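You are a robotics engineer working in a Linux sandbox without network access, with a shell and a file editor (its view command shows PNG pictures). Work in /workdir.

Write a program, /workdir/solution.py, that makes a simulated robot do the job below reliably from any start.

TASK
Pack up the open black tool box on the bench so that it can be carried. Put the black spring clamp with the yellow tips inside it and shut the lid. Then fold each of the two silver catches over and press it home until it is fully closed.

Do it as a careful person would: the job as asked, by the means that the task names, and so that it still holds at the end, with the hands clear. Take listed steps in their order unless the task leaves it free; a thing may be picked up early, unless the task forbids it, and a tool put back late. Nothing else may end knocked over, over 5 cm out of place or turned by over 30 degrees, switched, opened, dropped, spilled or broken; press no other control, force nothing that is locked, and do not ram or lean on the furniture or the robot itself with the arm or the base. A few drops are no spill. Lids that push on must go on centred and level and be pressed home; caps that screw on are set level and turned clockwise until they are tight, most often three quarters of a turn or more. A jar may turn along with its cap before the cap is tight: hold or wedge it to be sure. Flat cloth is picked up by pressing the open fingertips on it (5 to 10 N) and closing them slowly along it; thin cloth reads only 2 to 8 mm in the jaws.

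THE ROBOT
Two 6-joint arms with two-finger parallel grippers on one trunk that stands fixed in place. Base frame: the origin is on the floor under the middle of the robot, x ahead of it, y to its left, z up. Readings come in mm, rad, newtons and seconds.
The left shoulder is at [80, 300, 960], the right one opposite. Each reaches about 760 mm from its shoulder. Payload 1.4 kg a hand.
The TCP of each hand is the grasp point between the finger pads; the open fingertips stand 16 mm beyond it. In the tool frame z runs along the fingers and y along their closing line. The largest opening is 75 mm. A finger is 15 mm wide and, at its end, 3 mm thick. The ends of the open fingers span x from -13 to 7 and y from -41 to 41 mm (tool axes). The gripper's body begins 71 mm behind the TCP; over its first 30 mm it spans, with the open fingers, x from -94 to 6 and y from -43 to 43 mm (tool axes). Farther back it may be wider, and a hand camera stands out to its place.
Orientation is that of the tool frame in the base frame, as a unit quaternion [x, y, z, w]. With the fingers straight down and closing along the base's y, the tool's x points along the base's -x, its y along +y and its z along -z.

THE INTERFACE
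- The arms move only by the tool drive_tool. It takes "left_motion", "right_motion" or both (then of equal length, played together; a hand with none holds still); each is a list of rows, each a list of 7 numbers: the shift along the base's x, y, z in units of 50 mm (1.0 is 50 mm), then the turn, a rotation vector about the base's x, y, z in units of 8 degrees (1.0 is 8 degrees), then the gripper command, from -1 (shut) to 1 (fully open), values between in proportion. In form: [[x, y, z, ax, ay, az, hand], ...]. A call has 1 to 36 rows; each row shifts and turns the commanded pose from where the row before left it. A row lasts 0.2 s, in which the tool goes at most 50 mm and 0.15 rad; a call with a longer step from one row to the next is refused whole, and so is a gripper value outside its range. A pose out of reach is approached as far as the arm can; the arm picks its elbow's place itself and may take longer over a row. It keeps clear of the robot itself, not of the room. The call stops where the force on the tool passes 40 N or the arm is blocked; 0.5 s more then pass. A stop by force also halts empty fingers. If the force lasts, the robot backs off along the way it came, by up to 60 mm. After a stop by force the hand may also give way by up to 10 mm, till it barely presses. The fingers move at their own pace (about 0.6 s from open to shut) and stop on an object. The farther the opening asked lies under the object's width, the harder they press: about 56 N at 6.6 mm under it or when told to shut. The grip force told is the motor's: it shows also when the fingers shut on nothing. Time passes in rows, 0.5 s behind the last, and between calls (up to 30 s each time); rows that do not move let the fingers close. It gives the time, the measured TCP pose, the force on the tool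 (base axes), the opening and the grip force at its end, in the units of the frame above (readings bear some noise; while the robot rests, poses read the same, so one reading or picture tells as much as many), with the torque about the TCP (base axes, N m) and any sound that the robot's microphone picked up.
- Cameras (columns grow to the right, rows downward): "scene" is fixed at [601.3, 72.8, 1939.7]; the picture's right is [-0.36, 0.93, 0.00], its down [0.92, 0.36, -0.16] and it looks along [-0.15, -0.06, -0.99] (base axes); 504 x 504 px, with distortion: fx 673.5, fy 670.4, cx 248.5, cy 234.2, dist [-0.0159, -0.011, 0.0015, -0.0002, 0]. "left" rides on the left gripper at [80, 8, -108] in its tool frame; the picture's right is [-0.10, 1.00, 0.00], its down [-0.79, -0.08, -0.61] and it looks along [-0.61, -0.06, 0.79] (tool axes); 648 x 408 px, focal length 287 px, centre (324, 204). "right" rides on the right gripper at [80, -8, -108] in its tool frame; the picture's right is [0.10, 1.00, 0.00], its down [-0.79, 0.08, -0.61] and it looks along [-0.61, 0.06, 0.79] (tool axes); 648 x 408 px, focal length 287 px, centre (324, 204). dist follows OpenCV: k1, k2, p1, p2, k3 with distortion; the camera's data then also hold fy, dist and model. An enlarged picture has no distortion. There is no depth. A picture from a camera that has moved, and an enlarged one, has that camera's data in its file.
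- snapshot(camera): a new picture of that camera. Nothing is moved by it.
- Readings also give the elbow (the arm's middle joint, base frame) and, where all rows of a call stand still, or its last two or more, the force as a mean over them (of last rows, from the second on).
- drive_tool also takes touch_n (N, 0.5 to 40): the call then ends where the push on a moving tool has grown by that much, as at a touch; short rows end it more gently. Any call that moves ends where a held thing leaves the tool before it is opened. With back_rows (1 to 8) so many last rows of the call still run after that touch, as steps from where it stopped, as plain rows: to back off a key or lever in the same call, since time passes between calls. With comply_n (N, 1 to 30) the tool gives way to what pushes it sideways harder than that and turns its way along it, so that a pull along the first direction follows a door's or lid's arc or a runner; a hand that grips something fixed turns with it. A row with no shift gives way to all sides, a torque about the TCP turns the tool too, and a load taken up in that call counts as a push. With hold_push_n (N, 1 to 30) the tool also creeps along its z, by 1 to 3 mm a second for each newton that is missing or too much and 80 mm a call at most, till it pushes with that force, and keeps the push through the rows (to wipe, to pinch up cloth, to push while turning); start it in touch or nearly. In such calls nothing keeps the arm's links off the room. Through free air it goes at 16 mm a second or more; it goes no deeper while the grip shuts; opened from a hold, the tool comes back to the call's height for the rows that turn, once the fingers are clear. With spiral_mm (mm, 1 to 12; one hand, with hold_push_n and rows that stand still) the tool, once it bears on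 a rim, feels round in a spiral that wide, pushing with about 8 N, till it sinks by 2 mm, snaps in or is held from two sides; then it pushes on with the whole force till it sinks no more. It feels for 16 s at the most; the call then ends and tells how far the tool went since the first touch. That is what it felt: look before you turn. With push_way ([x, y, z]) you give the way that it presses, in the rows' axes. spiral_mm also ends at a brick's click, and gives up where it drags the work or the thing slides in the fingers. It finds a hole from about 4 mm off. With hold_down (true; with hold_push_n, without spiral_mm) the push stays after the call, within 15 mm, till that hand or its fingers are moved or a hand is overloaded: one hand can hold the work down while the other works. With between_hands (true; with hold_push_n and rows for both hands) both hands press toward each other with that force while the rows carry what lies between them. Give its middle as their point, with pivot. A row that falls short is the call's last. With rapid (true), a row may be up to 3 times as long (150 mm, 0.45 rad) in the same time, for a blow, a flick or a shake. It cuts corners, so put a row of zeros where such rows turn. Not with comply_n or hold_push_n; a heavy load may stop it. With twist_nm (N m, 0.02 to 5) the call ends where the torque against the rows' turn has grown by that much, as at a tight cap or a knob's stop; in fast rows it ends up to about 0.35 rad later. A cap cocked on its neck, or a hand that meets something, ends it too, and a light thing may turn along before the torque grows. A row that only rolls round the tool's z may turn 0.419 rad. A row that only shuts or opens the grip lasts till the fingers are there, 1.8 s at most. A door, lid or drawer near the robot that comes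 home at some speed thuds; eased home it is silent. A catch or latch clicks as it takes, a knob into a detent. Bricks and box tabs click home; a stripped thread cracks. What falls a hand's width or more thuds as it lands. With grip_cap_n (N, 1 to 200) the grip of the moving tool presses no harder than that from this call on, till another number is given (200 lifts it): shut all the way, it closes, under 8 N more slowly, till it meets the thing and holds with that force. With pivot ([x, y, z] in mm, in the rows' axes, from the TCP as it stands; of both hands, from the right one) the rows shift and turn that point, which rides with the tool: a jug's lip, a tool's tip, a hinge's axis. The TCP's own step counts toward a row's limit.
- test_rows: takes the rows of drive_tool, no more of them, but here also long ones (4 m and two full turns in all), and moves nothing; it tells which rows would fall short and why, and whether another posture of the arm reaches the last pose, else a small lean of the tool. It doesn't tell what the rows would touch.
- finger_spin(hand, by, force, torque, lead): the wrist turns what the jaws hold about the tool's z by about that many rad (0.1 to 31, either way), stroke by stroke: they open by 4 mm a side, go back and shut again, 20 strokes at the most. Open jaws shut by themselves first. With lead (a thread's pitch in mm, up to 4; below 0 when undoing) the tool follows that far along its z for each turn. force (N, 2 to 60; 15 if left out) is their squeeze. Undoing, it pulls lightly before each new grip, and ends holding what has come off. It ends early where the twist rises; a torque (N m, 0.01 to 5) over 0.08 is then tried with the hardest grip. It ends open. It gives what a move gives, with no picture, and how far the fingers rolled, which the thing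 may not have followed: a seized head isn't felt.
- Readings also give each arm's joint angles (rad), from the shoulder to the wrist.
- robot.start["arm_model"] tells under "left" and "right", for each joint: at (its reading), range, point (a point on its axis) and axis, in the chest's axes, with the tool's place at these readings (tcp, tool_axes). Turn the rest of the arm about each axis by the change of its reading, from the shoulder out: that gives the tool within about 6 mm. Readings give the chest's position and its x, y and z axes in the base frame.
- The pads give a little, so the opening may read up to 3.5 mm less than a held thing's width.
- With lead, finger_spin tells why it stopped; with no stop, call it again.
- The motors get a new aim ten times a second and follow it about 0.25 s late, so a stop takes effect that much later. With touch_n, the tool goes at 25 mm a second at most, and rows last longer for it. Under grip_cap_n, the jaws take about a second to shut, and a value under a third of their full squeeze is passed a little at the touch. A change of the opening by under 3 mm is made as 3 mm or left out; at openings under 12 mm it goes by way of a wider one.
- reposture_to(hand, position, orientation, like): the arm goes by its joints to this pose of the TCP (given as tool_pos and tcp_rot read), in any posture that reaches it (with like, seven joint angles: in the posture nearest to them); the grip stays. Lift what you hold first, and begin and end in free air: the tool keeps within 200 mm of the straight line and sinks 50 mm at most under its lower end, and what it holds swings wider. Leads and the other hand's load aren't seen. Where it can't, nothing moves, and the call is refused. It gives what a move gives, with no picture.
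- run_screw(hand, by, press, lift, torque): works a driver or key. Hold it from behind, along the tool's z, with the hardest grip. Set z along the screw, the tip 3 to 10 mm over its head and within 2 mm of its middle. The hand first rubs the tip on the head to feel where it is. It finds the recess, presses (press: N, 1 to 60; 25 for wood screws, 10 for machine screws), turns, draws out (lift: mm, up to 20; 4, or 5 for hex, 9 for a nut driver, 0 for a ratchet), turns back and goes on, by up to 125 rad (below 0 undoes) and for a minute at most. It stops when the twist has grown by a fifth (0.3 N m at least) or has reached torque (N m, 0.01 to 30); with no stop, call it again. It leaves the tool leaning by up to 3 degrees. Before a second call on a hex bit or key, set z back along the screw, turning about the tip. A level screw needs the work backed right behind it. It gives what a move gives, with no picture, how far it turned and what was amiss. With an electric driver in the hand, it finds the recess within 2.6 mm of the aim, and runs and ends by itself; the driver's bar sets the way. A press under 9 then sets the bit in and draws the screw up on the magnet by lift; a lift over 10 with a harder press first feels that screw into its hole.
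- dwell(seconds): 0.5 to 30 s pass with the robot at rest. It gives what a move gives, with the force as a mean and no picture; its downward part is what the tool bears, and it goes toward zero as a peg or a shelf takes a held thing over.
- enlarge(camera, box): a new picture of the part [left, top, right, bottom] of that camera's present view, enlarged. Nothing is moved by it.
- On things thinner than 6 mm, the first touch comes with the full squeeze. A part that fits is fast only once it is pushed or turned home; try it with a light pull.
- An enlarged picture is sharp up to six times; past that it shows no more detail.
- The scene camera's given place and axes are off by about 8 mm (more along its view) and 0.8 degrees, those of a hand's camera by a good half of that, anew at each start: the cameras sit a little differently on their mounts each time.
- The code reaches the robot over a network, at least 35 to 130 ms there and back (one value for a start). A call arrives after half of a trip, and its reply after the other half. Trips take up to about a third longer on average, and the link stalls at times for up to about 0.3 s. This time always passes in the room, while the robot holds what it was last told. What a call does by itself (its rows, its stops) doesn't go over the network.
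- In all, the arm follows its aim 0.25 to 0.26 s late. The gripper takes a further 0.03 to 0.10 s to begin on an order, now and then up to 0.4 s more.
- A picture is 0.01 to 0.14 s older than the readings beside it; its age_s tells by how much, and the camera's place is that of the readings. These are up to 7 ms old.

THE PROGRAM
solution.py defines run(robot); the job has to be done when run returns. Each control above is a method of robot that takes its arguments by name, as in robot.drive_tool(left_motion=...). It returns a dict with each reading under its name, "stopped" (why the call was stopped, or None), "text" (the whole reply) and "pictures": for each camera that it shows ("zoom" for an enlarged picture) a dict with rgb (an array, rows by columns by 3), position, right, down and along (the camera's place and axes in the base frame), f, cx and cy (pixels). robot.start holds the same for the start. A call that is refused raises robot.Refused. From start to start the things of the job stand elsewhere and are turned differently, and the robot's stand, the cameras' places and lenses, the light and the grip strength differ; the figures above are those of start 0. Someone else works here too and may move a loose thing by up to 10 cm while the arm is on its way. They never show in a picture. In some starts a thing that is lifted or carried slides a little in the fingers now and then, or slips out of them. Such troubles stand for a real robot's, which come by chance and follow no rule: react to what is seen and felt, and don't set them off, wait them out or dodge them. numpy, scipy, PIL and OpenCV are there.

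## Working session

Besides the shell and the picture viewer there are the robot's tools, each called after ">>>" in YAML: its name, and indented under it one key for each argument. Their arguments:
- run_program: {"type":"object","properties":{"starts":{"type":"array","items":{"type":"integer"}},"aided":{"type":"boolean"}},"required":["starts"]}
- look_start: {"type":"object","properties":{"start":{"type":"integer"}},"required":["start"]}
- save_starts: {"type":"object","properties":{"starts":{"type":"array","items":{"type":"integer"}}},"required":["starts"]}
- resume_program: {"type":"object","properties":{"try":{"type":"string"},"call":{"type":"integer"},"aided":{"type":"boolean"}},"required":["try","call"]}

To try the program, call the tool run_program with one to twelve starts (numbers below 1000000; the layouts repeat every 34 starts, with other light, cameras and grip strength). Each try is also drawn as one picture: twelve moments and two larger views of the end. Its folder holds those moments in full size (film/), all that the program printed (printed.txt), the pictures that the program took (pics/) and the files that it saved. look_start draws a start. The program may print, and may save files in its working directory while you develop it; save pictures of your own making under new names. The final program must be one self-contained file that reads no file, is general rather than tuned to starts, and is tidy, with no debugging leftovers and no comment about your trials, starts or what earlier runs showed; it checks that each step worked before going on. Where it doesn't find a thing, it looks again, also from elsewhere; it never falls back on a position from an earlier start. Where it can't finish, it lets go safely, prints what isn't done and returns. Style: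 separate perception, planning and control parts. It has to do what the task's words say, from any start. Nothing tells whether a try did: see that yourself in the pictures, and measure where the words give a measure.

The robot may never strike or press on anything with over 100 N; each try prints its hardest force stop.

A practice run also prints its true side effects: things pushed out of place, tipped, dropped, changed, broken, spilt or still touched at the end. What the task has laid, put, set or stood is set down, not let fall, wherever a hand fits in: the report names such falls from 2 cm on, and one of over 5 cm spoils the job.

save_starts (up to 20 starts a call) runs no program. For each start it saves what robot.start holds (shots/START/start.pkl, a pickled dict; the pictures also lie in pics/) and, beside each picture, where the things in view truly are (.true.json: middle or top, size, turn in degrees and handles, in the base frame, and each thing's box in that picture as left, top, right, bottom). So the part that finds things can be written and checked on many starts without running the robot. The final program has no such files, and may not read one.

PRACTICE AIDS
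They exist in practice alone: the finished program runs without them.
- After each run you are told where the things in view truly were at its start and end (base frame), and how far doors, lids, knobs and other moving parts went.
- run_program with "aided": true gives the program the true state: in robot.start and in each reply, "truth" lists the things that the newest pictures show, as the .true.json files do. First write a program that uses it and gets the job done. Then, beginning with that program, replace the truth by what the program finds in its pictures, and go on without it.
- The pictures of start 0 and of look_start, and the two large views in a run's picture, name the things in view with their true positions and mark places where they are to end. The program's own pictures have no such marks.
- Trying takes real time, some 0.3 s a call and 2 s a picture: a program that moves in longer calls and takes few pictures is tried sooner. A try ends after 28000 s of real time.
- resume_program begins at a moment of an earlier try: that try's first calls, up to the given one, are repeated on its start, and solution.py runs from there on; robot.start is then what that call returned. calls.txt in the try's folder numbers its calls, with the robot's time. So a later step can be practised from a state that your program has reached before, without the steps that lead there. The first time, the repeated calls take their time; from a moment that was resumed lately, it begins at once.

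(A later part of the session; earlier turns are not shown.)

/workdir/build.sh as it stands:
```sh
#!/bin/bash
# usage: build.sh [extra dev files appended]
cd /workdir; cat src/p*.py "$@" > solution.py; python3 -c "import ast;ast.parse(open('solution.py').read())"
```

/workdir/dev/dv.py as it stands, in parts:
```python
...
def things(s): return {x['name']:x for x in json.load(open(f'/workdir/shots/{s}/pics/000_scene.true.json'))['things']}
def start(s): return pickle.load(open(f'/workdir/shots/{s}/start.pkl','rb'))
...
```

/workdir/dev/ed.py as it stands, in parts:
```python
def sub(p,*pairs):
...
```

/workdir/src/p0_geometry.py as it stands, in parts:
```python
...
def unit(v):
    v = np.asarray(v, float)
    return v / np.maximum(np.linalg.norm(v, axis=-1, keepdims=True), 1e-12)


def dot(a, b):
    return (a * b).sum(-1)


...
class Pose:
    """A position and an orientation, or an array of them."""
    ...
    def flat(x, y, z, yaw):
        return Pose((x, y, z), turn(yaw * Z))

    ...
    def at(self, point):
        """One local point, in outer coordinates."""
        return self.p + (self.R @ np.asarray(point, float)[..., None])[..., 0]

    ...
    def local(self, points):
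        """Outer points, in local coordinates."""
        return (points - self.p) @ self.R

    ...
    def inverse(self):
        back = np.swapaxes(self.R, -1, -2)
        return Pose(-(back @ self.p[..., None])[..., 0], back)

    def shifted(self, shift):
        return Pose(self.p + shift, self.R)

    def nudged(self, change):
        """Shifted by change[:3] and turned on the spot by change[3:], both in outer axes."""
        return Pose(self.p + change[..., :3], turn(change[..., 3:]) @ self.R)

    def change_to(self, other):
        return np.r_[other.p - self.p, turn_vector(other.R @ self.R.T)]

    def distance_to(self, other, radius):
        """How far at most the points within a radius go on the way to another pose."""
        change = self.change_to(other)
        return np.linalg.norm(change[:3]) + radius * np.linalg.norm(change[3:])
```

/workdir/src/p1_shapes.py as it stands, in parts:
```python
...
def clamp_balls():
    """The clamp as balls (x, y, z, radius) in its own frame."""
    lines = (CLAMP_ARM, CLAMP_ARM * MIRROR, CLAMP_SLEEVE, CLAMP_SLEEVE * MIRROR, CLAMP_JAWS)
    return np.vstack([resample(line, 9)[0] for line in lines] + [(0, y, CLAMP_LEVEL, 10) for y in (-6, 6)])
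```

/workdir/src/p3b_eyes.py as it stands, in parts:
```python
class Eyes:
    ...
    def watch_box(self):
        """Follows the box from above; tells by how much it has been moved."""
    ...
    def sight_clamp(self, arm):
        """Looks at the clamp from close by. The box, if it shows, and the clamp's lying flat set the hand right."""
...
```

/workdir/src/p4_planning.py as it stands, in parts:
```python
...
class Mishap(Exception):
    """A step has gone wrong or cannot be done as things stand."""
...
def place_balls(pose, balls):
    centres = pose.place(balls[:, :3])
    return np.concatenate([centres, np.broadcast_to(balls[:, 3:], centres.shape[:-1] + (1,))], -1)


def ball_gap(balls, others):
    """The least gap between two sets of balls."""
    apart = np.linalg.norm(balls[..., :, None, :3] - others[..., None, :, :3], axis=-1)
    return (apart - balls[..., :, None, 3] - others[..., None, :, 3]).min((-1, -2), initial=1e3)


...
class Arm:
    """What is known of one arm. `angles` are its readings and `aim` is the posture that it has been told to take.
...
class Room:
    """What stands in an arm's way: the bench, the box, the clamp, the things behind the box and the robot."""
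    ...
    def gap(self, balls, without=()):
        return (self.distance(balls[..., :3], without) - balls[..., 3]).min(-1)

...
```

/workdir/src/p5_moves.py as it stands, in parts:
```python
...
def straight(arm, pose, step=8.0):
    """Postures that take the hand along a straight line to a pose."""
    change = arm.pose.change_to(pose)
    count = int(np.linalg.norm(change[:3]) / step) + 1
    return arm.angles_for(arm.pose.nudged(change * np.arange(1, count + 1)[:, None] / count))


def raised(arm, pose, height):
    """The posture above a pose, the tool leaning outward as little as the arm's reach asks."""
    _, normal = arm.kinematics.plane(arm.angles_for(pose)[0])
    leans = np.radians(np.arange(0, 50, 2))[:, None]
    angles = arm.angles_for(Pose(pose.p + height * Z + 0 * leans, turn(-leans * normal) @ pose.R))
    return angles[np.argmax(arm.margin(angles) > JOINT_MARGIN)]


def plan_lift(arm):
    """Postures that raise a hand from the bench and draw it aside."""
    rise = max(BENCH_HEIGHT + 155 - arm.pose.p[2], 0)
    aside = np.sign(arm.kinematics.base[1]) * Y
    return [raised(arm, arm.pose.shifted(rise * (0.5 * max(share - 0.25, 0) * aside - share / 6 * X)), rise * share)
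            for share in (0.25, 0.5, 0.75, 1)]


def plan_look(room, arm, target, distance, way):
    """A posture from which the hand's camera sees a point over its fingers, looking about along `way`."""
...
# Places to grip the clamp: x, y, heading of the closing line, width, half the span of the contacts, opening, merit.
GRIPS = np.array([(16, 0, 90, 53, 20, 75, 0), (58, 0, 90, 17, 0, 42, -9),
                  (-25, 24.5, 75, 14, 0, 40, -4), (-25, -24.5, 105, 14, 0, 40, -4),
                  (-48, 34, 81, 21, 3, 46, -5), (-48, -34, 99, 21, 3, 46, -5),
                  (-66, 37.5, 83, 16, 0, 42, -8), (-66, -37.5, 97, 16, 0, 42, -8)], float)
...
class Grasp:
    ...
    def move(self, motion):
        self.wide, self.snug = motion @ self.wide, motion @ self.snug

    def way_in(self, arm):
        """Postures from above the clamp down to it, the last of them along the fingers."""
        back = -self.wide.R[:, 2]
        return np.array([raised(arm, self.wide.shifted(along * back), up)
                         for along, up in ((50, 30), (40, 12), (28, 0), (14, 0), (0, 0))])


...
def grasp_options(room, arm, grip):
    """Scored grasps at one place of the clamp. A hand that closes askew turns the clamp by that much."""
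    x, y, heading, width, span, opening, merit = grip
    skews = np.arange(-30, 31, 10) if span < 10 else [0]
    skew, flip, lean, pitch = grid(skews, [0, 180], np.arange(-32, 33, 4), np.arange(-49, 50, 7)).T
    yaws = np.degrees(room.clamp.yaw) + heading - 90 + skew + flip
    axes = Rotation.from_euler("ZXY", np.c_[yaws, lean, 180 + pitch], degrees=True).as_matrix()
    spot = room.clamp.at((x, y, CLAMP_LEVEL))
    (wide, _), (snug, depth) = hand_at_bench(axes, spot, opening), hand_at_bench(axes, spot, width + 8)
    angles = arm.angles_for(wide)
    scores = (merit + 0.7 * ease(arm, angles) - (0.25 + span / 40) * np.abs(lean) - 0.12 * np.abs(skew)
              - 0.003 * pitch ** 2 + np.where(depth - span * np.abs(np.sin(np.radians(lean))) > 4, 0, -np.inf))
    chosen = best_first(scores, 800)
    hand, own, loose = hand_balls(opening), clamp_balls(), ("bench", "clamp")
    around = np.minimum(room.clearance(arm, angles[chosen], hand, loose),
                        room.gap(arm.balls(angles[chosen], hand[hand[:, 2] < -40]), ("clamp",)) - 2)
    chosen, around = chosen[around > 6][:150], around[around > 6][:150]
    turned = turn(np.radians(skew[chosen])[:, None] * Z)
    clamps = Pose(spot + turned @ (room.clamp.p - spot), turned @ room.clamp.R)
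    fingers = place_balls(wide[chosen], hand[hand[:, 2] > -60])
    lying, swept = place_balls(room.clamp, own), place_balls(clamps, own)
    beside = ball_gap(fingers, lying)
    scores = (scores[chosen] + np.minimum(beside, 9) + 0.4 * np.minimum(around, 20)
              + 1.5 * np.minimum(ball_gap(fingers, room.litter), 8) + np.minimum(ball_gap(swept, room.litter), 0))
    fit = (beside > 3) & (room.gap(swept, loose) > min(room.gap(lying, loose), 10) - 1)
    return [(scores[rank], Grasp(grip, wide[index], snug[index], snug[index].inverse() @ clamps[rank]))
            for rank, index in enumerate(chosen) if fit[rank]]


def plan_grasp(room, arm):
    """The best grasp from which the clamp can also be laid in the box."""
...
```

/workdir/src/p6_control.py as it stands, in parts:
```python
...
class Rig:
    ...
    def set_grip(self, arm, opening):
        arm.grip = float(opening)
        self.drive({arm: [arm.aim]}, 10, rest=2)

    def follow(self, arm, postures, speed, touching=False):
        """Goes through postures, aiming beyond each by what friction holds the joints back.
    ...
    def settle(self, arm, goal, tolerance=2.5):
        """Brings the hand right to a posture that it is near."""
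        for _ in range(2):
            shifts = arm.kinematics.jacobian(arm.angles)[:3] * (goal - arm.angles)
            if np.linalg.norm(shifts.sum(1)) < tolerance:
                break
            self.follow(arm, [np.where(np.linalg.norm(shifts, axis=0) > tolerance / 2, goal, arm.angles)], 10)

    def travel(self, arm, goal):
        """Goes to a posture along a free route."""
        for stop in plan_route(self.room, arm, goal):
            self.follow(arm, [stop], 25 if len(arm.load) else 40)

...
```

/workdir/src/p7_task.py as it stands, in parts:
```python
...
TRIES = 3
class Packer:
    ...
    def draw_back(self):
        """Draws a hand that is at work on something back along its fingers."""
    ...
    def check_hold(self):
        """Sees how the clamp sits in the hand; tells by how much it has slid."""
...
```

```bash
cd /workdir && cat src/p7_task.py dev/log.py dev/t.py dev/dv.py dev/ed.py
```

```text
# =================================================================================== task

# Where each hand looks at the box from: the point looked at, the distance and the way, in the box frame.
LOOKOUTS = {"left": (((0, 100, 80), 450, (0.3, -1, -0.6)), ((0, 100, 80), 430, (0.7, -0.7, -0.9))),
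            "right": (((-60, -80, 130), 430, (1, 0.3, -0.7)), ((-60, -60, 130), 430, (0.7, 0.7, -0.8)))}
SEARCH_PLACES = ((-110, 190, 0), (110, 190, 0), (0, 0, 0), (-260, 60, 0), (260, 60, 0))
LID_ANGLES = (0.0, 4.0, 8.0, 15.0, 70.0, 85.0, LID_OPEN)
LID_SPOT = (-100.0, LID_DEPTH - 22, LID_HEIGHT)
CATCH_SPOT, BRACE_SPOT = (CATCH_HINGE[0] + 15, 142.0), (LID_HINGE[1], 150.0)
STAND_OFF = 12.0
TRIES = 3


class Packer:
    """The steps of the job. Each tells whether it is known to be done, and is repeated until it is."""

    def __init__(self, robot):
        self.left, self.right = Arm(robot.start, "left"), Arm(robot.start, "right")
        self.room = Room((self.left, self.right))
        self.eyes, self.rig = Eyes(robot, self.room), Rig(robot, self.room)
        self.grasp, self.lid_is_home = None, False

    def persist(self, step, rounds):
        """Repeats a step until it is done; gives None then, or else what stood in the way."""
        trouble = "it did not take"
        for _ in range(rounds):
            try:
                if step():
                    return None
            except Mishap as mishap:
                trouble = str(mishap)
                with suppress(Mishap):
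                    self.draw_back()
        return trouble

    def draw_back(self):
        """Draws a hand that is at work on something back along its fingers."""
        if self.left.opening < 5:
            self.left.load = NO_BALLS
        for arm in self.room.arms if self.room.box else ():
            way = straight(arm, arm.pose @ Pose(-50 * Z))
            way = way[np.cumprod(arm.margin(way) > 0.02) > 0]
            gaps = self.room.clearance(arm, np.array([arm.angles, *way]), without=("lid",))
            if len(way) and self.room.clearance(arm, arm.angles) < TRAVEL_CLEARANCE and gaps.min() > min(gaps[0], 8) - 3:
                self.rig.follow(arm, way, 12, touching=True)

    def go_to_lookout(self, arm, number=0):
        target, distance, way = LOOKOUTS[arm.side][number]
        self.rig.travel(arm, plan_look(self.room, arm, self.room.box.at(target), distance, self.room.box.R @ way))

    def take_bearings(self, arm, lids=()):
        """Brings a hand to where it sees the whole box, and sets it right by what it sees."""
        for number in range(len(LOOKOUTS[arm.side])):
            self.go_to_lookout(arm, number)
            self.eyes.watch_box()
            if self.eyes.sight_box(arm, 15, lids):
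                return
        raise Mishap(f"the {arm.side} hand's camera does not find the box")

    def survey(self):
        """Lifts the hands off the bench and finds the box."""
        found = self.eyes.find_box()
        for arm in self.room.arms:
            self.rig.follow(arm, plan_lift(arm), 25)
        return found

    # ------------------------------------------------------------------------------ the clamp

    def stow_clamp(self):
        if not len(self.left.load):
            self.find_clamp()
            if self.room.is_in_box(self.room.clamp.p):
                self.room.clamp = None
                return True
            self.take_clamp()
        self.lay_clamp()
        return False

    def find_clamp(self):
        """Looks for the clamp from above, then with the hand's camera from one place after another."""
        arm, room = self.left, self.room
        self.take_bearings(arm)
        if self.eyes.find_clamp() or self.eyes.find_clamp(arm):
            return
        for place in SEARCH_PLACES:
            with suppress(Mishap):
                self.rig.travel(arm, plan_look(room, arm, room.box.at(place), 340, -Z))
                if self.eyes.find_clamp(arm):
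                    return
        raise Mishap("the clamp is not to be seen")

    def grasp_still_suits(self):
        """Looks at the clamp from where the hand is, and lets the grasp follow it if it has only shifted a little."""
        before = self.room.clamp
        if not self.eyes.sight_clamp(self.left):
            raise Mishap("the clamp is no longer where it was")
        self.grasp.move(self.room.clamp @ before.inverse())
        return before.distance_to(self.room.clamp, 80) < 10

    def reach_for_clamp(self):
        """Brings the open fingers to just above the clamp."""
        arm, rig = self.left, self.rig
        for _ in range(TRIES):
            self.grasp = plan_grasp(self.room, arm)
            rig.set_grip(arm, self.grasp.opening)
            rig.travel(arm, self.grasp.way_in(arm)[0])
            if self.grasp_still_suits():
                rig.follow(arm, self.grasp.way_in(arm)[1:3], 12)
                if self.grasp_still_suits():
                    return
        raise Mishap("the clamp does not stay in its place")

    def take_clamp(self):
        """Grips the clamp and lifts it a little."""
        self.reach_for_clamp()
        arm, rig, grasp = self.left, self.rig, self.grasp
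        way_in = grasp.way_in(arm)
        rig.settle(arm, way_in[2])
        rig.follow(arm, way_in[3:], 8, touching=True)
        rig.set_grip(arm, grasp.width + 8)
        rig.follow(arm, straight(arm, grasp.snug.shifted(-3 * Z)), 5, touching=True)
        rig.set_grip(arm, 0)
        if not grasp.width - 9 < arm.opening < grasp.width + 7:
            rig.set_grip(arm, grasp.opening)
            rig.follow(arm, way_in[::-1], 12)
            raise Mishap("the fingers did not close on the clamp as planned")
        self.room.clamp, arm.load = None, place_balls(grasp.held, clamp_balls())
        rig.follow(arm, way_in[3:0:-1], 8)

    def check_hold(self):
        """Sees how the clamp sits in the hand; tells by how much it has slid."""
        arm, grasp, before = self.left, self.grasp, self.grasp.held
        if arm.opening < 5:
            raise Mishap("the clamp slipped out of the fingers")
        grasp.held = self.eyes.held_pose(arm, before) or before
        arm.load = place_balls(grasp.held, clamp_balls())
        return before.distance_to(grasp.held, 80)

    def lay_clamp(self):
        """Carries the clamp over the box and lays it on the floor, or puts it back if it is held too badly."""
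        self.check_hold()
        for _ in range(TRIES):
            laying = plan_laying(self.room, self.left, self.grasp.held, self.grasp.width)
            if laying is None:
                return self.put_clamp_back()
            self.rig.travel(self.left, laying.way_in[0])
            if self.check_hold() < 8 and self.eyes.watch_box() == 0:
                return self.set_clamp_down(laying.pose, laying.way_in)
        raise Mishap("the clamp keeps sliding in the fingers")

    def put_clamp_back(self):
        arm, pose = self.left, self.grasp.snug
        balls = place_balls(pose, arm.load)
        pose = pose.shifted(max(0, BENCH_HEIGHT + CLAMP_LEVEL - balls[:, 2].min()) * Z)
        way_in = np.array([raised(arm, pose @ Pose(-back * Z), 0) for back in (45, 30, 15)])
        self.rig.travel(arm, way_in[0])
        self.set_clamp_down(pose, way_in)

    def set_clamp_down(self, pose, way_in):
        arm, rig = self.left, self.rig
        rig.follow(arm, way_in[1:], 15)
        rig.lower(arm, pose)
        rig.set_grip(arm, min(arm.opening + 22, FULL_OPENING))
        arm.load = NO_BALLS
        rig.follow(arm, way_in[::-1], 15)

    # ------------------------------------------------------------------ the lid and the catches

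    def shut_lid(self):
        self.take_bearings(self.left, LID_ANGLES)
        if self.room.lid == 0 and self.lid_is_home:
            return True
        clicks = self.rig.clicks
        if self.room.lid > 45:
            self.lower_lid()
            self.lid_is_home = self.rig.clicks > clicks
        else:
            self.come_up_to(self.left, lid_pose(self.room.box, self.room.lid).at(LID_SPOT), -Z)
            self.press({self.left: -Z})
            self.lid_is_home = True
        return False

    def lower_lid(self):
        """Takes the lid's end between the open fingers and brings it down on the box."""
        arm, rig = self.right, self.rig
        rig.set_grip(arm, FULL_OPENING)
        self.take_bearings(arm)
        poses = plan_straddle(self.room, arm)
        rig.travel(arm, arm.angles_for(poses[0]))
        rig.settle(arm, arm.angles_for(poses[0]))
        rig.follow(arm, straight(arm, poses[1]), 10)
        rig.follow(arm, [arm.angles_for(pose) for pose in poses[2:-1]], 22, touching=True)
        self.room.lid = 0.0
        rig.follow(arm, straight(arm, poses[-1]), 8, touching=True)

    def come_up_to(self, arm, spot, way):
        """Brings the shut fingertips to stand off a spot that they are to press along `way`."""
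        start = spot - 3.5 * STAND_OFF * way
        axes = plan_touch(self.room, arm, [(start, ()), (spot, ())], way)
        self.rig.set_grip(arm, 0)
        self.rig.travel(arm, arm.angles_for(tip_at(start, axes)))
        self.stand_off(arm, spot, way, axes)

    def stand_off(self, arm, spot, way, axes):
        pose = tip_at(spot - STAND_OFF * way, axes)
        self.rig.follow(arm, straight(arm, pose), 10)
        self.rig.settle(arm, arm.angles_for(pose))

    def press(self, ways):
        """Presses from where the fingertips stand off, and backs away."""
        ends = {arm: arm.pose.shifted(-2.5 * STAND_OFF * way) for arm, way in ways.items()}
        self.rig.press(ways)
        for arm, end in ends.items():
            self.rig.follow(arm, straight(arm, end), 15)

    def close_catch(self, index):
        """Folds a catch over with the left hand and presses it home, while the right hand backs the box."""
        arm, rig, room = self.left, self.rig, self.room
        self.take_bearings(arm)
        place, inward, clicks = CATCH_PLACES[index], -room.box.R[:, 1], rig.clicks
        spot, path, own = room.box.at((place, *CATCH_SPOT)), fold_path(room, index), (f"catch {index}",)
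        stages = [(tip, ()) for tip in path[:3]] + [(tip, own) for tip in (*path[3::2], spot)]
        axes = plan_touch(room, arm, stages, inward)
        rig.set_grip(arm, 0)
        rig.travel(arm, arm.angles_for(tip_at(path[0], axes)))
        self.eyes.sight_box(arm, 5)
        rig.follow(arm, arm.angles_for(tip_at(path[:3], axes)), 10)
        rig.follow(arm, arm.angles_for(tip_at(path[3:], axes)), 10, touching=True)
        self.stand_off(arm, spot, inward, axes)
        if rig.clicks == clicks:
            self.come_up_to(self.right, room.box.at((place, *BRACE_SPOT)), -inward)
            self.press({arm: inward, self.right: -inward})
        if rig.clicks > clicks:
            room.catches[index] = 0.0
        return rig.clicks > clicks

    def stand_clear(self):
        """Sets down what is still held, and takes both hands away from the box."""
        if len(self.left.load):
            self.put_clamp_back()
        for arm in self.room.arms if self.room.box else ():
            self.go_to_lookout(arm)
        return True


def run(robot):
    packer = Packer(robot)
    steps = [("finding the tool box", packer.survey, TRIES),
             ("putting the clamp in the box", packer.stow_clamp, 3 * TRIES),
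             ("shutting the lid", packer.shut_lid, 2 * TRIES),
             ("closing the near catch", partial(packer.close_catch, 0), TRIES),
             ("closing the far catch", partial(packer.close_catch, 1), TRIES)]
    for number, (_, step, rounds) in enumerate(steps):
        trouble = packer.persist(step, rounds)
        if trouble:
            print(f"Not done: {', '.join(name for name, _, _ in steps[number:])} ({trouble}).")
            break
    trouble = packer.persist(packer.stand_clear, TRIES)
    if trouble:
        print(f"Not done: taking the hands away ({trouble}).")


# ---- development logging (never in the final file)
import pickle as _pk, time as _tm, traceback as _tb
np.set_printoptions(precision=1, suppress=True, linewidth=220)
_F = open("dbg.txt", "w"); _LOG = []; _CALLS = []; _T = {}; _S = {"n": 0, "pic": 0}
def _w(*a): print(*a, file=_F, flush=True)
def _deg(x): x = np.array(x, float); x[..., 3:] = np.degrees(x[..., 3:]); return x
class _Proxy:
    def __init__(s, r): s.r = r; s.start = r.start; s.Refused = r.Refused; s.truth(r.start)
    def truth(s, rep):
        for t in rep.get("truth") or []: _T[t["name"]] = t
    def drive_tool(s, **k):
        rep = s.r.drive_tool(**k); _S["n"] += 1; _S["rep"] = rep
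        extra = [l for l in rep["text"].split("\n") if l and not l.startswith(("left_", "right_", "chest", "clock", "truth"))]
        extra = [l for l in extra if "joints allow" not in l and "stops so far" not in l]
        if extra: _w("   !! call", _S["n"], extra)
        _CALLS.append(dict(n=_S["n"], rows=k, rep={a: b for a, b in rep.items() if a not in ("pictures", "truth")}))
        return rep
    def snapshot(s, camera):
        rep = s.r.snapshot(camera=camera); _S["n"] += 1; _S["pic"] += 1; s.truth(rep); _S["picture"] = rep["pictures"][camera]; _S["cam"] = camera; _S["truth"] = rep.get("truth"); return rep
    def __getattr__(s, n): return getattr(s.r, n)
def _state(room):
    return dict(box=room.box and (room.box.p, room.box.R), clamp=room.clamp and (room.clamp.p, room.clamp.R), lid=room.lid, catches=list(room.catches), litter=room.litter,
                arms=[{k: ((v.p, v.R) if isinstance(v, Pose) else np.copy(v)) for k, v in a.__dict__.items() if k not in ("kinematics", "side")} for a in room.arms])
def _true(room):
    out = ""
    if "tool box" in _T:
        tb = Pose.flat(*_T["tool box"]["centre"][:2], 860, 0); out += f"TRUE box {tb.p[:2]} {_T['tool box'].get('yaw')}"
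        out += " " + str([_T[n].get("now") for n in ("tool box lid", "tool box right catch", "tool box left catch") if n in _T])
        if "spring clamp" in _T and room.clamp is not None:
            t = _T["spring clamp"]; c = Pose.flat(*t["handles"][0][:2], 860, np.radians(t["yaw"])) @ Pose((43, 0, 0))
            out += f" clamp err {_deg((tb.inverse() @ c).change_to(room.box.inverse() @ room.clamp))[[0, 1, 5]]}"
    return out
_locate, _fitm = locate, fit_model
def fit_model(*a, **k):
    f = _fitm(*a, **k); _S.setdefault("fits", []).append((round(float(f.support), 2), f.count)); return f
def _eye(name):
    f = getattr(Eyes, name)
    def g(self, *a, **k):
        before = _state(self.room); sp = self.scene_pose; _S["fits"] = []; arm = a[0] if a and isinstance(a[0], Arm) else None; h = arm and arm.pose; t = _tm.process_time()
        r = f(self, *a, **k)
        if arm:
            m = arm.kinematics.forward(arm.angles).inverse() @ View(_S["picture"]).pose; d = np.linalg.norm(np.abs(m.p) - [80, 8, 108])
        if name != "held_pose": show = r
        else: show = r and _deg(a[1].change_to(r))
        if name == "sight_box": show = f"{r} lid {self.room.lid}"
        _w(f"  [{_S['n']}/p{_S['pic']}] {name} {arm.side if arm else ''} -> {show}", sorted(_S["fits"], key=lambda f: -f[0] * f[1])[:3], f"hand+={_deg(h.change_to(arm.pose))}" if arm else "", _true(self.room), f"{_tm.process_time() - t:.1f}s")
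        _LOG.append(dict(name=name, n=_S["pic"], side=arm and arm.side, pic=_S["picture"], before=before, after=_state(self.room), scene=sp and (sp.p, sp.R), truth=_S["truth"], args=[(x.p, x.R) if isinstance(x, Pose) else x for x in a if not isinstance(x, Arm)]))
        return r
    setattr(Eyes, name, g)
for _n in [n for n, v in Eyes.__dict__.items() if callable(v) and n not in ("__init__", "picture", "view", "check_mount")]: _eye(_n)
def _step(name):
    f = getattr(Packer, name)
    def g(self, *a, **k):
        _w(f"[{_S['n']}] {name}", *[x.side if isinstance(x, Arm) else x for x in a if isinstance(x, (Arm, int))])
        try: return f(self, *a, **k)
        except Exception as e: _w(f"  raised in {name}: {e!r}"); raise
    setattr(Packer, name, g)
for _n in [n for n, v in Packer.__dict__.items() if callable(v) and n not in ("__init__", "persist", "stand_off", "go_to_lookout", "press", "grasp_still_suits", "check_hold")]: _step(_n)
_follow, _grip, _drive, _press, _pg, _pl = Rig.follow, Rig.set_grip, Rig.drive, Rig.press, plan_grasp, Packer.lay_clamp
def _fol(self, arm, postures, speed, *a, **k):
    _follow(self, arm, postures, speed, *a, **k); e = _deg(arm.pose_at(postures[-1]).change_to(arm.pose))
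    _w(f"    [{_S['n']}] follow {arm.side[0]} at {self.room.box.local(arm.pose.p).round()} err {e[:3]} {np.linalg.norm(e[3:]):.1f}d F {np.round(_S['rep'][arm.side + '_force'])} w {arm.opening:.0f}", "touch" if k.get("touching") else "")
def _gr(self, arm, opening, *a, **k): _grip(self, arm, opening, *a, **k); _w(f"    [{_S['n']}] grip {arm.side[0]} {opening:.0f} -> {arm.opening:.1f}")
def _dr(self, ways, *a, **k):
    try: _drive(self, ways, *a, **k)
    finally: _CALLS[-1]["aims"] = {a.side: a.aim.copy() for a in self.room.arms}; _CALLS[-1]["press"] = _S.get("press")
    if _S.get("press"): _w(f"     [{_S['n']}] press", *[f"{a.side[0]} {self.room.box.local(a.pose.at(FINGERTIP))} F {np.round(_S['rep'][a.side + '_force'])} off {np.linalg.norm(a.kinematics.forward(a.aim).p - a.kinematics.forward(a.angles).p):.0f}" for a in ways])
def _pr(self, ways, *a, **k):
    _S["press"] = True; _w("    press axes", *[(a.pose.R[:, 2] * 100).round() for a in ways])
    try: return _press(self, ways, *a, **k)
    finally: _S["press"] = False
def plan_grasp(room, arm):
    g = _pg(room, arm); _w("    grasp site", g.held.inverse().p[:2].round(), "lean", round(np.degrees(np.arcsin(g.snug.R[2, 1]))), "tilt", round(np.degrees(np.arccos(-g.snug.R[2, 2]))), "clamp", room.box.local(room.clamp.p), round(np.degrees(room.clamp.yaw)), "litter", len(room.litter)); return g
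Rig.follow, Rig.set_grip, Rig.drive, Rig.press = _fol, _gr, _dr, _pr
_run = run
def run(robot):
    try: _run(_Proxy(robot))
    except Exception: _w(_tb.format_exc()); print(_tb.format_exc()[-600:])
    finally: _pk.dump((robot.start, _LOG), open("log.pkl", "wb")); _pk.dump(_CALLS, open("calls.pkl", "wb"))
from dv import *
import sys
def tclamp(t): return Pose.flat(*t['handles'][0][:2],860,np.radians(t['yaw']))@Pose((43,0,0))
def pen(box): return place_balls(box,np.array([(160,y,9,9) for y in range(125,250,8)],float))
for s in map(int,sys.argv[1:]):
    st=start(s); T=things(s); arms=[Arm(st,'left'),Arm(st,'right')]; L=arms[0]
    room=Room(arms,Pose((*T['tool box']['centre'][:2],860.))); room.clamp=tclamp(T['spring clamp']); room.litter=pen(room.box)
    for a in arms: a.angles=plan_lift(a)[-1]
    t=time.time(); L.angles=plan_look(room,L,room.box.at((0,100,80)),450,(.3,-1,-.6))
    try: g=plan_grasp(room,L)
    except Mishap as e: print(s,e); continue
    l=plan_laying(room,L,g.held,g.width); cl=g.snug@g.held; lay=room.box.inverse()@l.pose@g.held
    print(s,'site',g.held.inverse().p[:2].round(),'lean',round(np.degrees(np.arcsin(g.snug.R[2,1]))),'tilt',round(np.degrees(np.arccos(-g.snug.R[2,2]))),'skew',round((np.degrees(cl.yaw-room.clamp.yaw)+180)%360-180),'gap',round(room.clearance(L,g.way_in(L),hand_balls(g.opening),('bench','clamp')).min()),'lay',round(l.cost,1),round(np.degrees(np.arccos(min(1,lay.R[2,2])))),round(time.time()-t,1))
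import glob,json,pickle,time
exec(''.join(open(f).read() for f in sorted(glob.glob('/workdir/src/p*.py'))))
np.set_printoptions(precision=1,suppress=True,linewidth=200)
def loadpic(path):
    c=json.load(open(path.replace('.png','.json'))); c['rgb']=cv2.imread(path)[:,:,::-1].copy(); return c
def things(s): return {x['name']:x for x in json.load(open(f'/workdir/shots/{s}/pics/000_scene.true.json'))['things']}
def start(s): return pickle.load(open(f'/workdir/shots/{s}/start.pkl','rb'))
def draw(pic,view,edges,cam,sc=1.5,crop=None,text='',gamma=.6):
    im=cv2.resize((255*(pic['rgb']/255.)**gamma).astype(np.uint8),None,fx=sc,fy=sc,interpolation=cv2.INTER_CUBIC)
    px=view.project(edges.points,cam); ok=view.shows(px); e=edges[ok]; px=px[ok]
    if len(px):
      off,st=edge_offsets(view,e,px,e.normals(view,cam),3)
      for p,o,s in zip(px,off,st):
        cv2.circle(im,tuple(np.round(((p+.5)*sc-.5)*16).astype(int).tolist()),18,(0,255,0) if abs(o)<1.5 and s>.2 else (255,0,0),-1,cv2.LINE_AA,4)
    if crop is not None:
        x0,y0,x1,y1=[int(c*sc) for c in crop]; im=np.pad(im,((600,600),(600,600),(0,0)))[y0+600:y1+600,x0+600:x1+600].copy()
    cv2.putText(im,text,(4,14),0,.45,(0,255,255)); return im
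def sheet(ims,nc,path='/workdir/pics/m.png'):
    h=max(i.shape[0] for i in ims); w=max(i.shape[1] for i in ims)
    ims=[np.pad(i,((0,h-i.shape[0]),(0,w-i.shape[1]),(0,0))) for i in ims]; ims+=[0*ims[0]]*(-len(ims)%nc)
    cv2.imwrite(path,np.vstack([np.hstack(ims[i:i+nc]) for i in range(0,len(ims),nc)])[:,:,::-1])
def deg(x): x=np.array(x,float); x[...,3:]=np.degrees(x[...,3:]); return x
def loadlog(d):
    st,LOG=pickle.load(open(f'/workdir/runs/{d}/log.pkl','rb')); return st,LOG
def tr(e,name):
    for t in e['truth'] or []:
        if t['name']==name: return t
def true_box(st): return Pose((*tr(st,'tool box')['centre'][:2],860.))
def mounts(st,LOG):
    M={}
    for side in ('left','right'):
        fs=[]
        for e in LOG:
            if e['side']==side and e['w']>70:
                v=View(e['pic']); m=Pose(*e['pose']).inverse()@v.pose; ed=finger_edges(e['w'])
                fs.append(fit_model(v,lambda c:ed,m.nudged,[4,4,4,.007,.007,.007]))
        if fs:
            best=sorted(fs,key=lambda f:-f.support)[:3]; M[side]=(m.nudged(np.mean([f.x for f in best],0)),fs)
    return M
def hide_hand(v,hand,w):
    for side in (-1,1):
        P=np.array([(x,side*(w/2+t*k),z) for z,low,t in FINGER for x in (low,7) for k in (0,1)]); v.hide(hand.place(P))
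    v.hide(hand.place(grid([-96,7],[-55,55],[-64,-100])))
def restore(st,state):
    arms=[Arm(st,'left'),Arm(st,'right')]; room=Room(arms,state['box'] and Pose(*state['box'])); room.clamp=state['clamp'] and Pose(*state['clamp']); room.lid=state['lid']; room.catches=list(state['catches']); room.litter=state['litter']
    for a,d in zip(arms,state['arms']):
        for k,v in d.items(): setattr(a,k,Pose(*v) if isinstance(v,tuple) else (v if v.ndim else v.item()))
    return room
def replay(st,e,when='after'):
    room=restore(st,e[when]); eyes=Eyes.__new__(Eyes); eyes.room=room; eyes.scene_pose=e['scene'] and Pose(*e['scene']); eyes.picture=lambda c:e['pic']
    arm=e['side'] and room.arms[e['side']=='right']; return room,eyes,arm
def overlay(st,e,sc=1,crop=None):
    room,eyes,arm=replay(st,e); v=eyes.view(arm); cam=room.box.inverse()@v.pose; ed=[box_edges(v,room.lid,room.catches)(cam).placed(room.box)]
    if room.clamp: ed.append(clamp_edges(v)(room.clamp.inverse()@v.pose).placed(room.clamp))
    if arm:
        full=View(e['pic'],v.pose); ed=Edges.join(ed); ed=ed[v.shows(v.project(ed.points))]; ed=[ed,finger_edges(arm.opening).placed(arm.pose)]; v=full
    return draw(e['pic'],v,Edges.join(ed),v.pose,sc,crop,f"p{e['n']} {e['name']} {e['side']}")
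def show(run,ns,nc=2,sc=1.1):
    st,LOG=loadlog(run); sheet([overlay(st,e,sc) for n in ns for e in LOG if e['n']==n],nc)
def sub(p,*pairs):
    p='/workdir/'+('src/' if '/' not in p else '')+p; s=open(p).read()
    for a,b in pairs:
        if isinstance(a,tuple):
            i=s.index(a[0]); j=s.index(a[1],i) if a[1] else len(s); s=s[:i]+b+s[j:]
        else:
            assert a in s,(p,a); s=s.replace(a,b)
    open(p,'w').write(s)
```

```bash
cd /workdir/dev && cat > a.py <<'EOF'
from ed import sub
sub('p5_moves.py',
("""GRIPS = np.array([(16, 0, 90, 53, 20, 75, 0), (58, 0, 90, 17, 0, 42, -9),
""","""GRIPS = np.array([(16, 0, 90, 53, 20, 75, 0), (58, 0, 90, 17, 0, 42, -9),
                  (25, 19.5, 90, 13, 0, 32, -7), (25, -19.5, 90, 13, 0, 32, -7),
"""),
("np.arange(-30, 31, 10) if span < 10","np.arange(-45, 46, 15) if span < 10"),
("np.arange(-32, 33, 4), np.arange(-49, 50, 7)","np.arange(-44, 45, 4), np.arange(-63, 64, 7)"),
)
EOF
python3 a.py && python3 t.py $(seq 0 33)
```

```text
0 site [-48. -35.] lean 4 tilt 15 skew 0 gap 32 lay 4.7 0 3.4
1 site [23. -0.] lean 0 tilt 35 skew 0 gap 63 lay 4.8 0 3.6
2 site [32. 21.] lean 12 tilt 30 skew 0 gap 43 lay 6.8 6 2.9
3 site [ 8. -0.] lean 0 tilt 42 skew 0 gap 23 lay 1.5 0 3.6
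4 site [-70.  41.] lean -16 tilt 21 skew 0 gap 19 lay 10.6 6 3.3
5 site [23.  0.] lean 0 tilt 35 skew 0 gap 62 lay 4.8 0 2.2
6 site [23. -0.] lean 0 tilt 35 skew 0 gap 33 lay 6.1 0 3.6
7 site [27. 24.] lean 24 tilt 24 skew 0 gap 24 lay 13.5 6 2.5
8 site [-32.  26.] lean 0 tilt 35 skew 0 gap 26 lay 2.3 0 3.5
9 site [24.  0.] lean 0 tilt 42 skew 0 gap 78 lay 1.5 0 1.3
10 site [-33.  27.] lean 0 tilt 42 skew 0 gap 57 lay 4.3 0 3.2
11 site [-33.  27.] lean 0 tilt 42 skew 0 gap 47 lay 4.2 0 3.2
12 site [23. -0.] lean 0 tilt 35 skew 0 gap 46 lay 1.8 0 3.0
13 site [8. 0.] lean 0 tilt 42 skew 0 gap 21 lay 5.8 0 2.8
14 site [ 16. -18.] lean -8 tilt 43 skew -30 gap 17 lay 12.8 6 2.6
15 site [21.  0.] lean 0 tilt 21 skew 0 gap 33 lay 2.4 0 2.0
16 site [-17.  22.] lean 0 tilt 42 skew -15 gap 26 lay 2.9 0 3.3
17 site [-29.  27.] lean -8 tilt 16 skew 0 gap 10 lay 16.8 13 3.6
18 site [-53.  36.] lean -8 tilt 22 skew 0 gap 37 lay 16.4 6 3.0
19 site [24. -0.] lean 0 tilt 42 skew 0 gap 56 lay 5.4 0 0.8
20 site [-56. -35.] lean 0 tilt 42 skew 0 gap 31 lay 11.4 6 2.6
21 site [28. 25.] lean 28 tilt 29 skew 0 gap 20 lay 13.5 6 2.8
22 site [12.  1.] lean -4 tilt 15 skew 0 gap 13 lay 13.8 6 3.8
23 site [-20. -23.] lean 0 tilt 21 skew 0 gap 29 lay 2.1 0 1.8
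24 site [24.  0.] lean 0 tilt 42 skew 0 gap 53 lay 6.6 0 2.9
25 site [19. -1.] lean -4 tilt 8 skew 0 gap 19 lay 13.6 6 3.5
26 site [22. -0.] lean 0 tilt 28 skew 0 gap 24 lay 1.3 0 3.2
27 site [23. -0.] lean 0 tilt 35 skew 0 gap 28 lay 1.8 0 3.8
28 site [-33.  26.] lean 8 tilt 36 skew 0 gap 29 lay 32.0 22 2.9
29 site [-31.  26.] lean 0 tilt 28 skew 0 gap 32 lay 10.1 6 3.7
30 site [24. -0.] lean 0 tilt 42 skew 0 gap 56 lay 1.5 0 3.2
31 site [-53.  33.] lean 12 tilt 18 skew 0 gap 24 lay 13.4 6 2.8
32 site [24. -0.] lean 0 tilt 42 skew 0 gap 14 lay 3.7 0 3.2
33 site [-49.  34.] lean 0 tilt 7 skew 0 gap 22 lay 15.2 22 3.6
```

```bash
cd /workdir/dev && cat > t3.py <<'EOF'
from dv import *
import sys
def tclamp(t): return Pose.flat(*t['handles'][0][:2],860,np.radians(t['yaw']))@Pose((43,0,0))
def pen(box): return place_balls(box,np.array([(160,y,9,9) for y in range(125,250,8)],float))
rng=np.random.default_rng(int(sys.argv[1])); n=bad=0
for s in map(int,sys.argv[2:]):
  for rep in range(3):
    st=start(s); T=things(s); arms=[Arm(st,'left'),Arm(st,'right')]; L=arms[0]
    room=Room(arms,Pose((*T['tool box']['centre'][:2],860.))); c=tclamp(T['spring clamp']); room.litter=pen(room.box)
    for k in range(200):
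        d=rng.uniform(30,100); a=rng.uniform(0,6.28); cc=c.nudged(np.r_[d*np.cos(a),d*np.sin(a),0,0,0,rng.normal()*.2])
        B=place_balls(cc,clamp_balls()); loc=room.box.local(B[:,:3])
        if loc[:,1].max()<275 and loc[:,0].min()>-228 and room.gap(B,('bench',))>5 and ball_gap(B,room.litter)>0 and loc[:,0].max()<230: break
    else: continue
    room.clamp=cc
    for a in arms: a.angles=plan_lift(a)[-1]
    t=time.time(); L.angles=plan_look(room,L,room.box.at((0,100,80)),450,(.3,-1,-.6)); n+=1
    try: g=plan_grasp(room,L)
    except Mishap as e: bad+=1; print(s,'box',room.box.p[:2],'from',room.box.local(c.p)[:2],'to',room.box.local(cc.p)[:2],round(np.degrees(cc.yaw)),round(d),'reach',round(np.linalg.norm(cc.p[:2]-[80,300])),e,flush=True); continue
print(bad,n)
EOF
(python3 t3.py 1 $(seq 0 16) > /tmp/a.txt &  python3 t3.py 2 $(seq 17 33) > /tmp/b.txt; wait); cat /tmp/a.txt /tmp/b.txt
```

```text
0 51
0 51
```

```bash
cd /workdir/dev && cat > a.py <<'EOF'
from ed import sub
sub('p7_task.py',
(("    def grasp_still_suits(self):","    def check_hold(self):"),
'''    def look_at_clamp(self):
        """Lets the grasp follow the clamp as the hand sees it now; tells by how much, or None if it is not seen."""
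        before = self.room.clamp
        if not self.eyes.sight_clamp(self.left):
            return None
        self.grasp.move(self.room.clamp @ before.inverse())
        return before.distance_to(self.room.clamp, 80)

    def grasp_still_suits(self):
        shift = self.look_at_clamp()
        if shift is None:
            raise Mishap("the clamp is no longer where it was")
        return shift < 10

    def reach_for_clamp(self):
        """Brings the open fingers down around the clamp, and begins anew whenever it is seen to lie otherwise."""
        arm, rig = self.left, self.rig
        for _ in range(2 * TRIES):
            grasp = self.grasp = plan_grasp(self.room, arm)
            rig.set_grip(arm, grasp.opening)
            rig.travel(arm, grasp.way_in(arm)[0])
            if not self.grasp_still_suits():
                continue
            rig.follow(arm, grasp.way_in(arm)[1:3], 12)
            for _ in range(2):
                if not self.grasp_still_suits():
                    break
                way_in = grasp.way_in(arm)
                rig.settle(arm, way_in[2])
                rig.follow(arm, way_in[3:], 8, touching=True)
                if self.look_at_clamp() is None or grasp.is_reached(arm.pose):
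                    return
                rig.follow(arm, way_in[3:1:-1], 10)
            rig.follow(arm, [raised(arm, arm.pose @ Pose(-20 * Z), 30)], 12)
        raise Mishap("the fingers do not get around the clamp")

    def take_clamp(self):
        """Grips the clamp, the fingertips skimming the bench as they close, and lifts it a little."""
        self.reach_for_clamp()
        arm, rig, grasp = self.left, self.rig, self.grasp
        way_in = grasp.way_in(arm)
        rig.follow(arm, straight(arm, grasp.snug.shifted(-4 * Z)), 5, touching=True)
        rig.set_grip(arm, grasp.width + 8)
        rig.set_grip(arm, 0)
        if not grasp.width - 9 < arm.opening < grasp.width + 7:
            rig.set_grip(arm, grasp.opening)
            rig.follow(arm, way_in[::-1], 12)
            raise Mishap("the fingers did not close on the clamp as planned")
        self.room.clamp, arm.load = None, place_balls(grasp.held, clamp_balls())
        rig.follow(arm, way_in[3:0:-1], 8)

'''),
("""        rig.follow(arm, straight(arm, poses[-1]), 8, touching=True)
""","""        rig.follow(arm, straight(arm, poses[-1]), 8, touching=True)
        self.eyes.watch_box()
        self.draw_back()
"""))
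sub('p5_moves.py',
("""    def way_in(self, arm):
""","""    def is_reached(self, hand):
        \"\"\"Whether the open fingers of a hand at this pose have the place to be gripped between them.\"\"\"
        miss = hand.change_to(self.wide)
        along, across = miss[:2] @ unit(self.wide.R[:2, 1]) @ [0, 1], 0
        return True

    def way_in(self, arm):
"""))
sub('p5_moves.py',
(("        miss = hand.change_to(self.wide)","    def way_in"),
"""        miss, closing = self.wide.change_to(hand), unit(self.wide.R[:, 1] * (1, 1, 0))
        return (abs(dot(miss[:3], closing)) < (self.opening - self.width) / 2 and miss[2] < 7
                and abs(dot(miss[:3], np.cross(Z, closing))) < 9 and np.linalg.norm(miss[3:]) < 0.2)

"""))
sub('dev/log.py',('"grasp_still_suits", "check_hold"','"grasp_still_suits", "look_at_clamp", "check_hold"'))
EOF
python3 a.py && cd .. && ./build.sh dev/log.py
```

```text
(no output)
```

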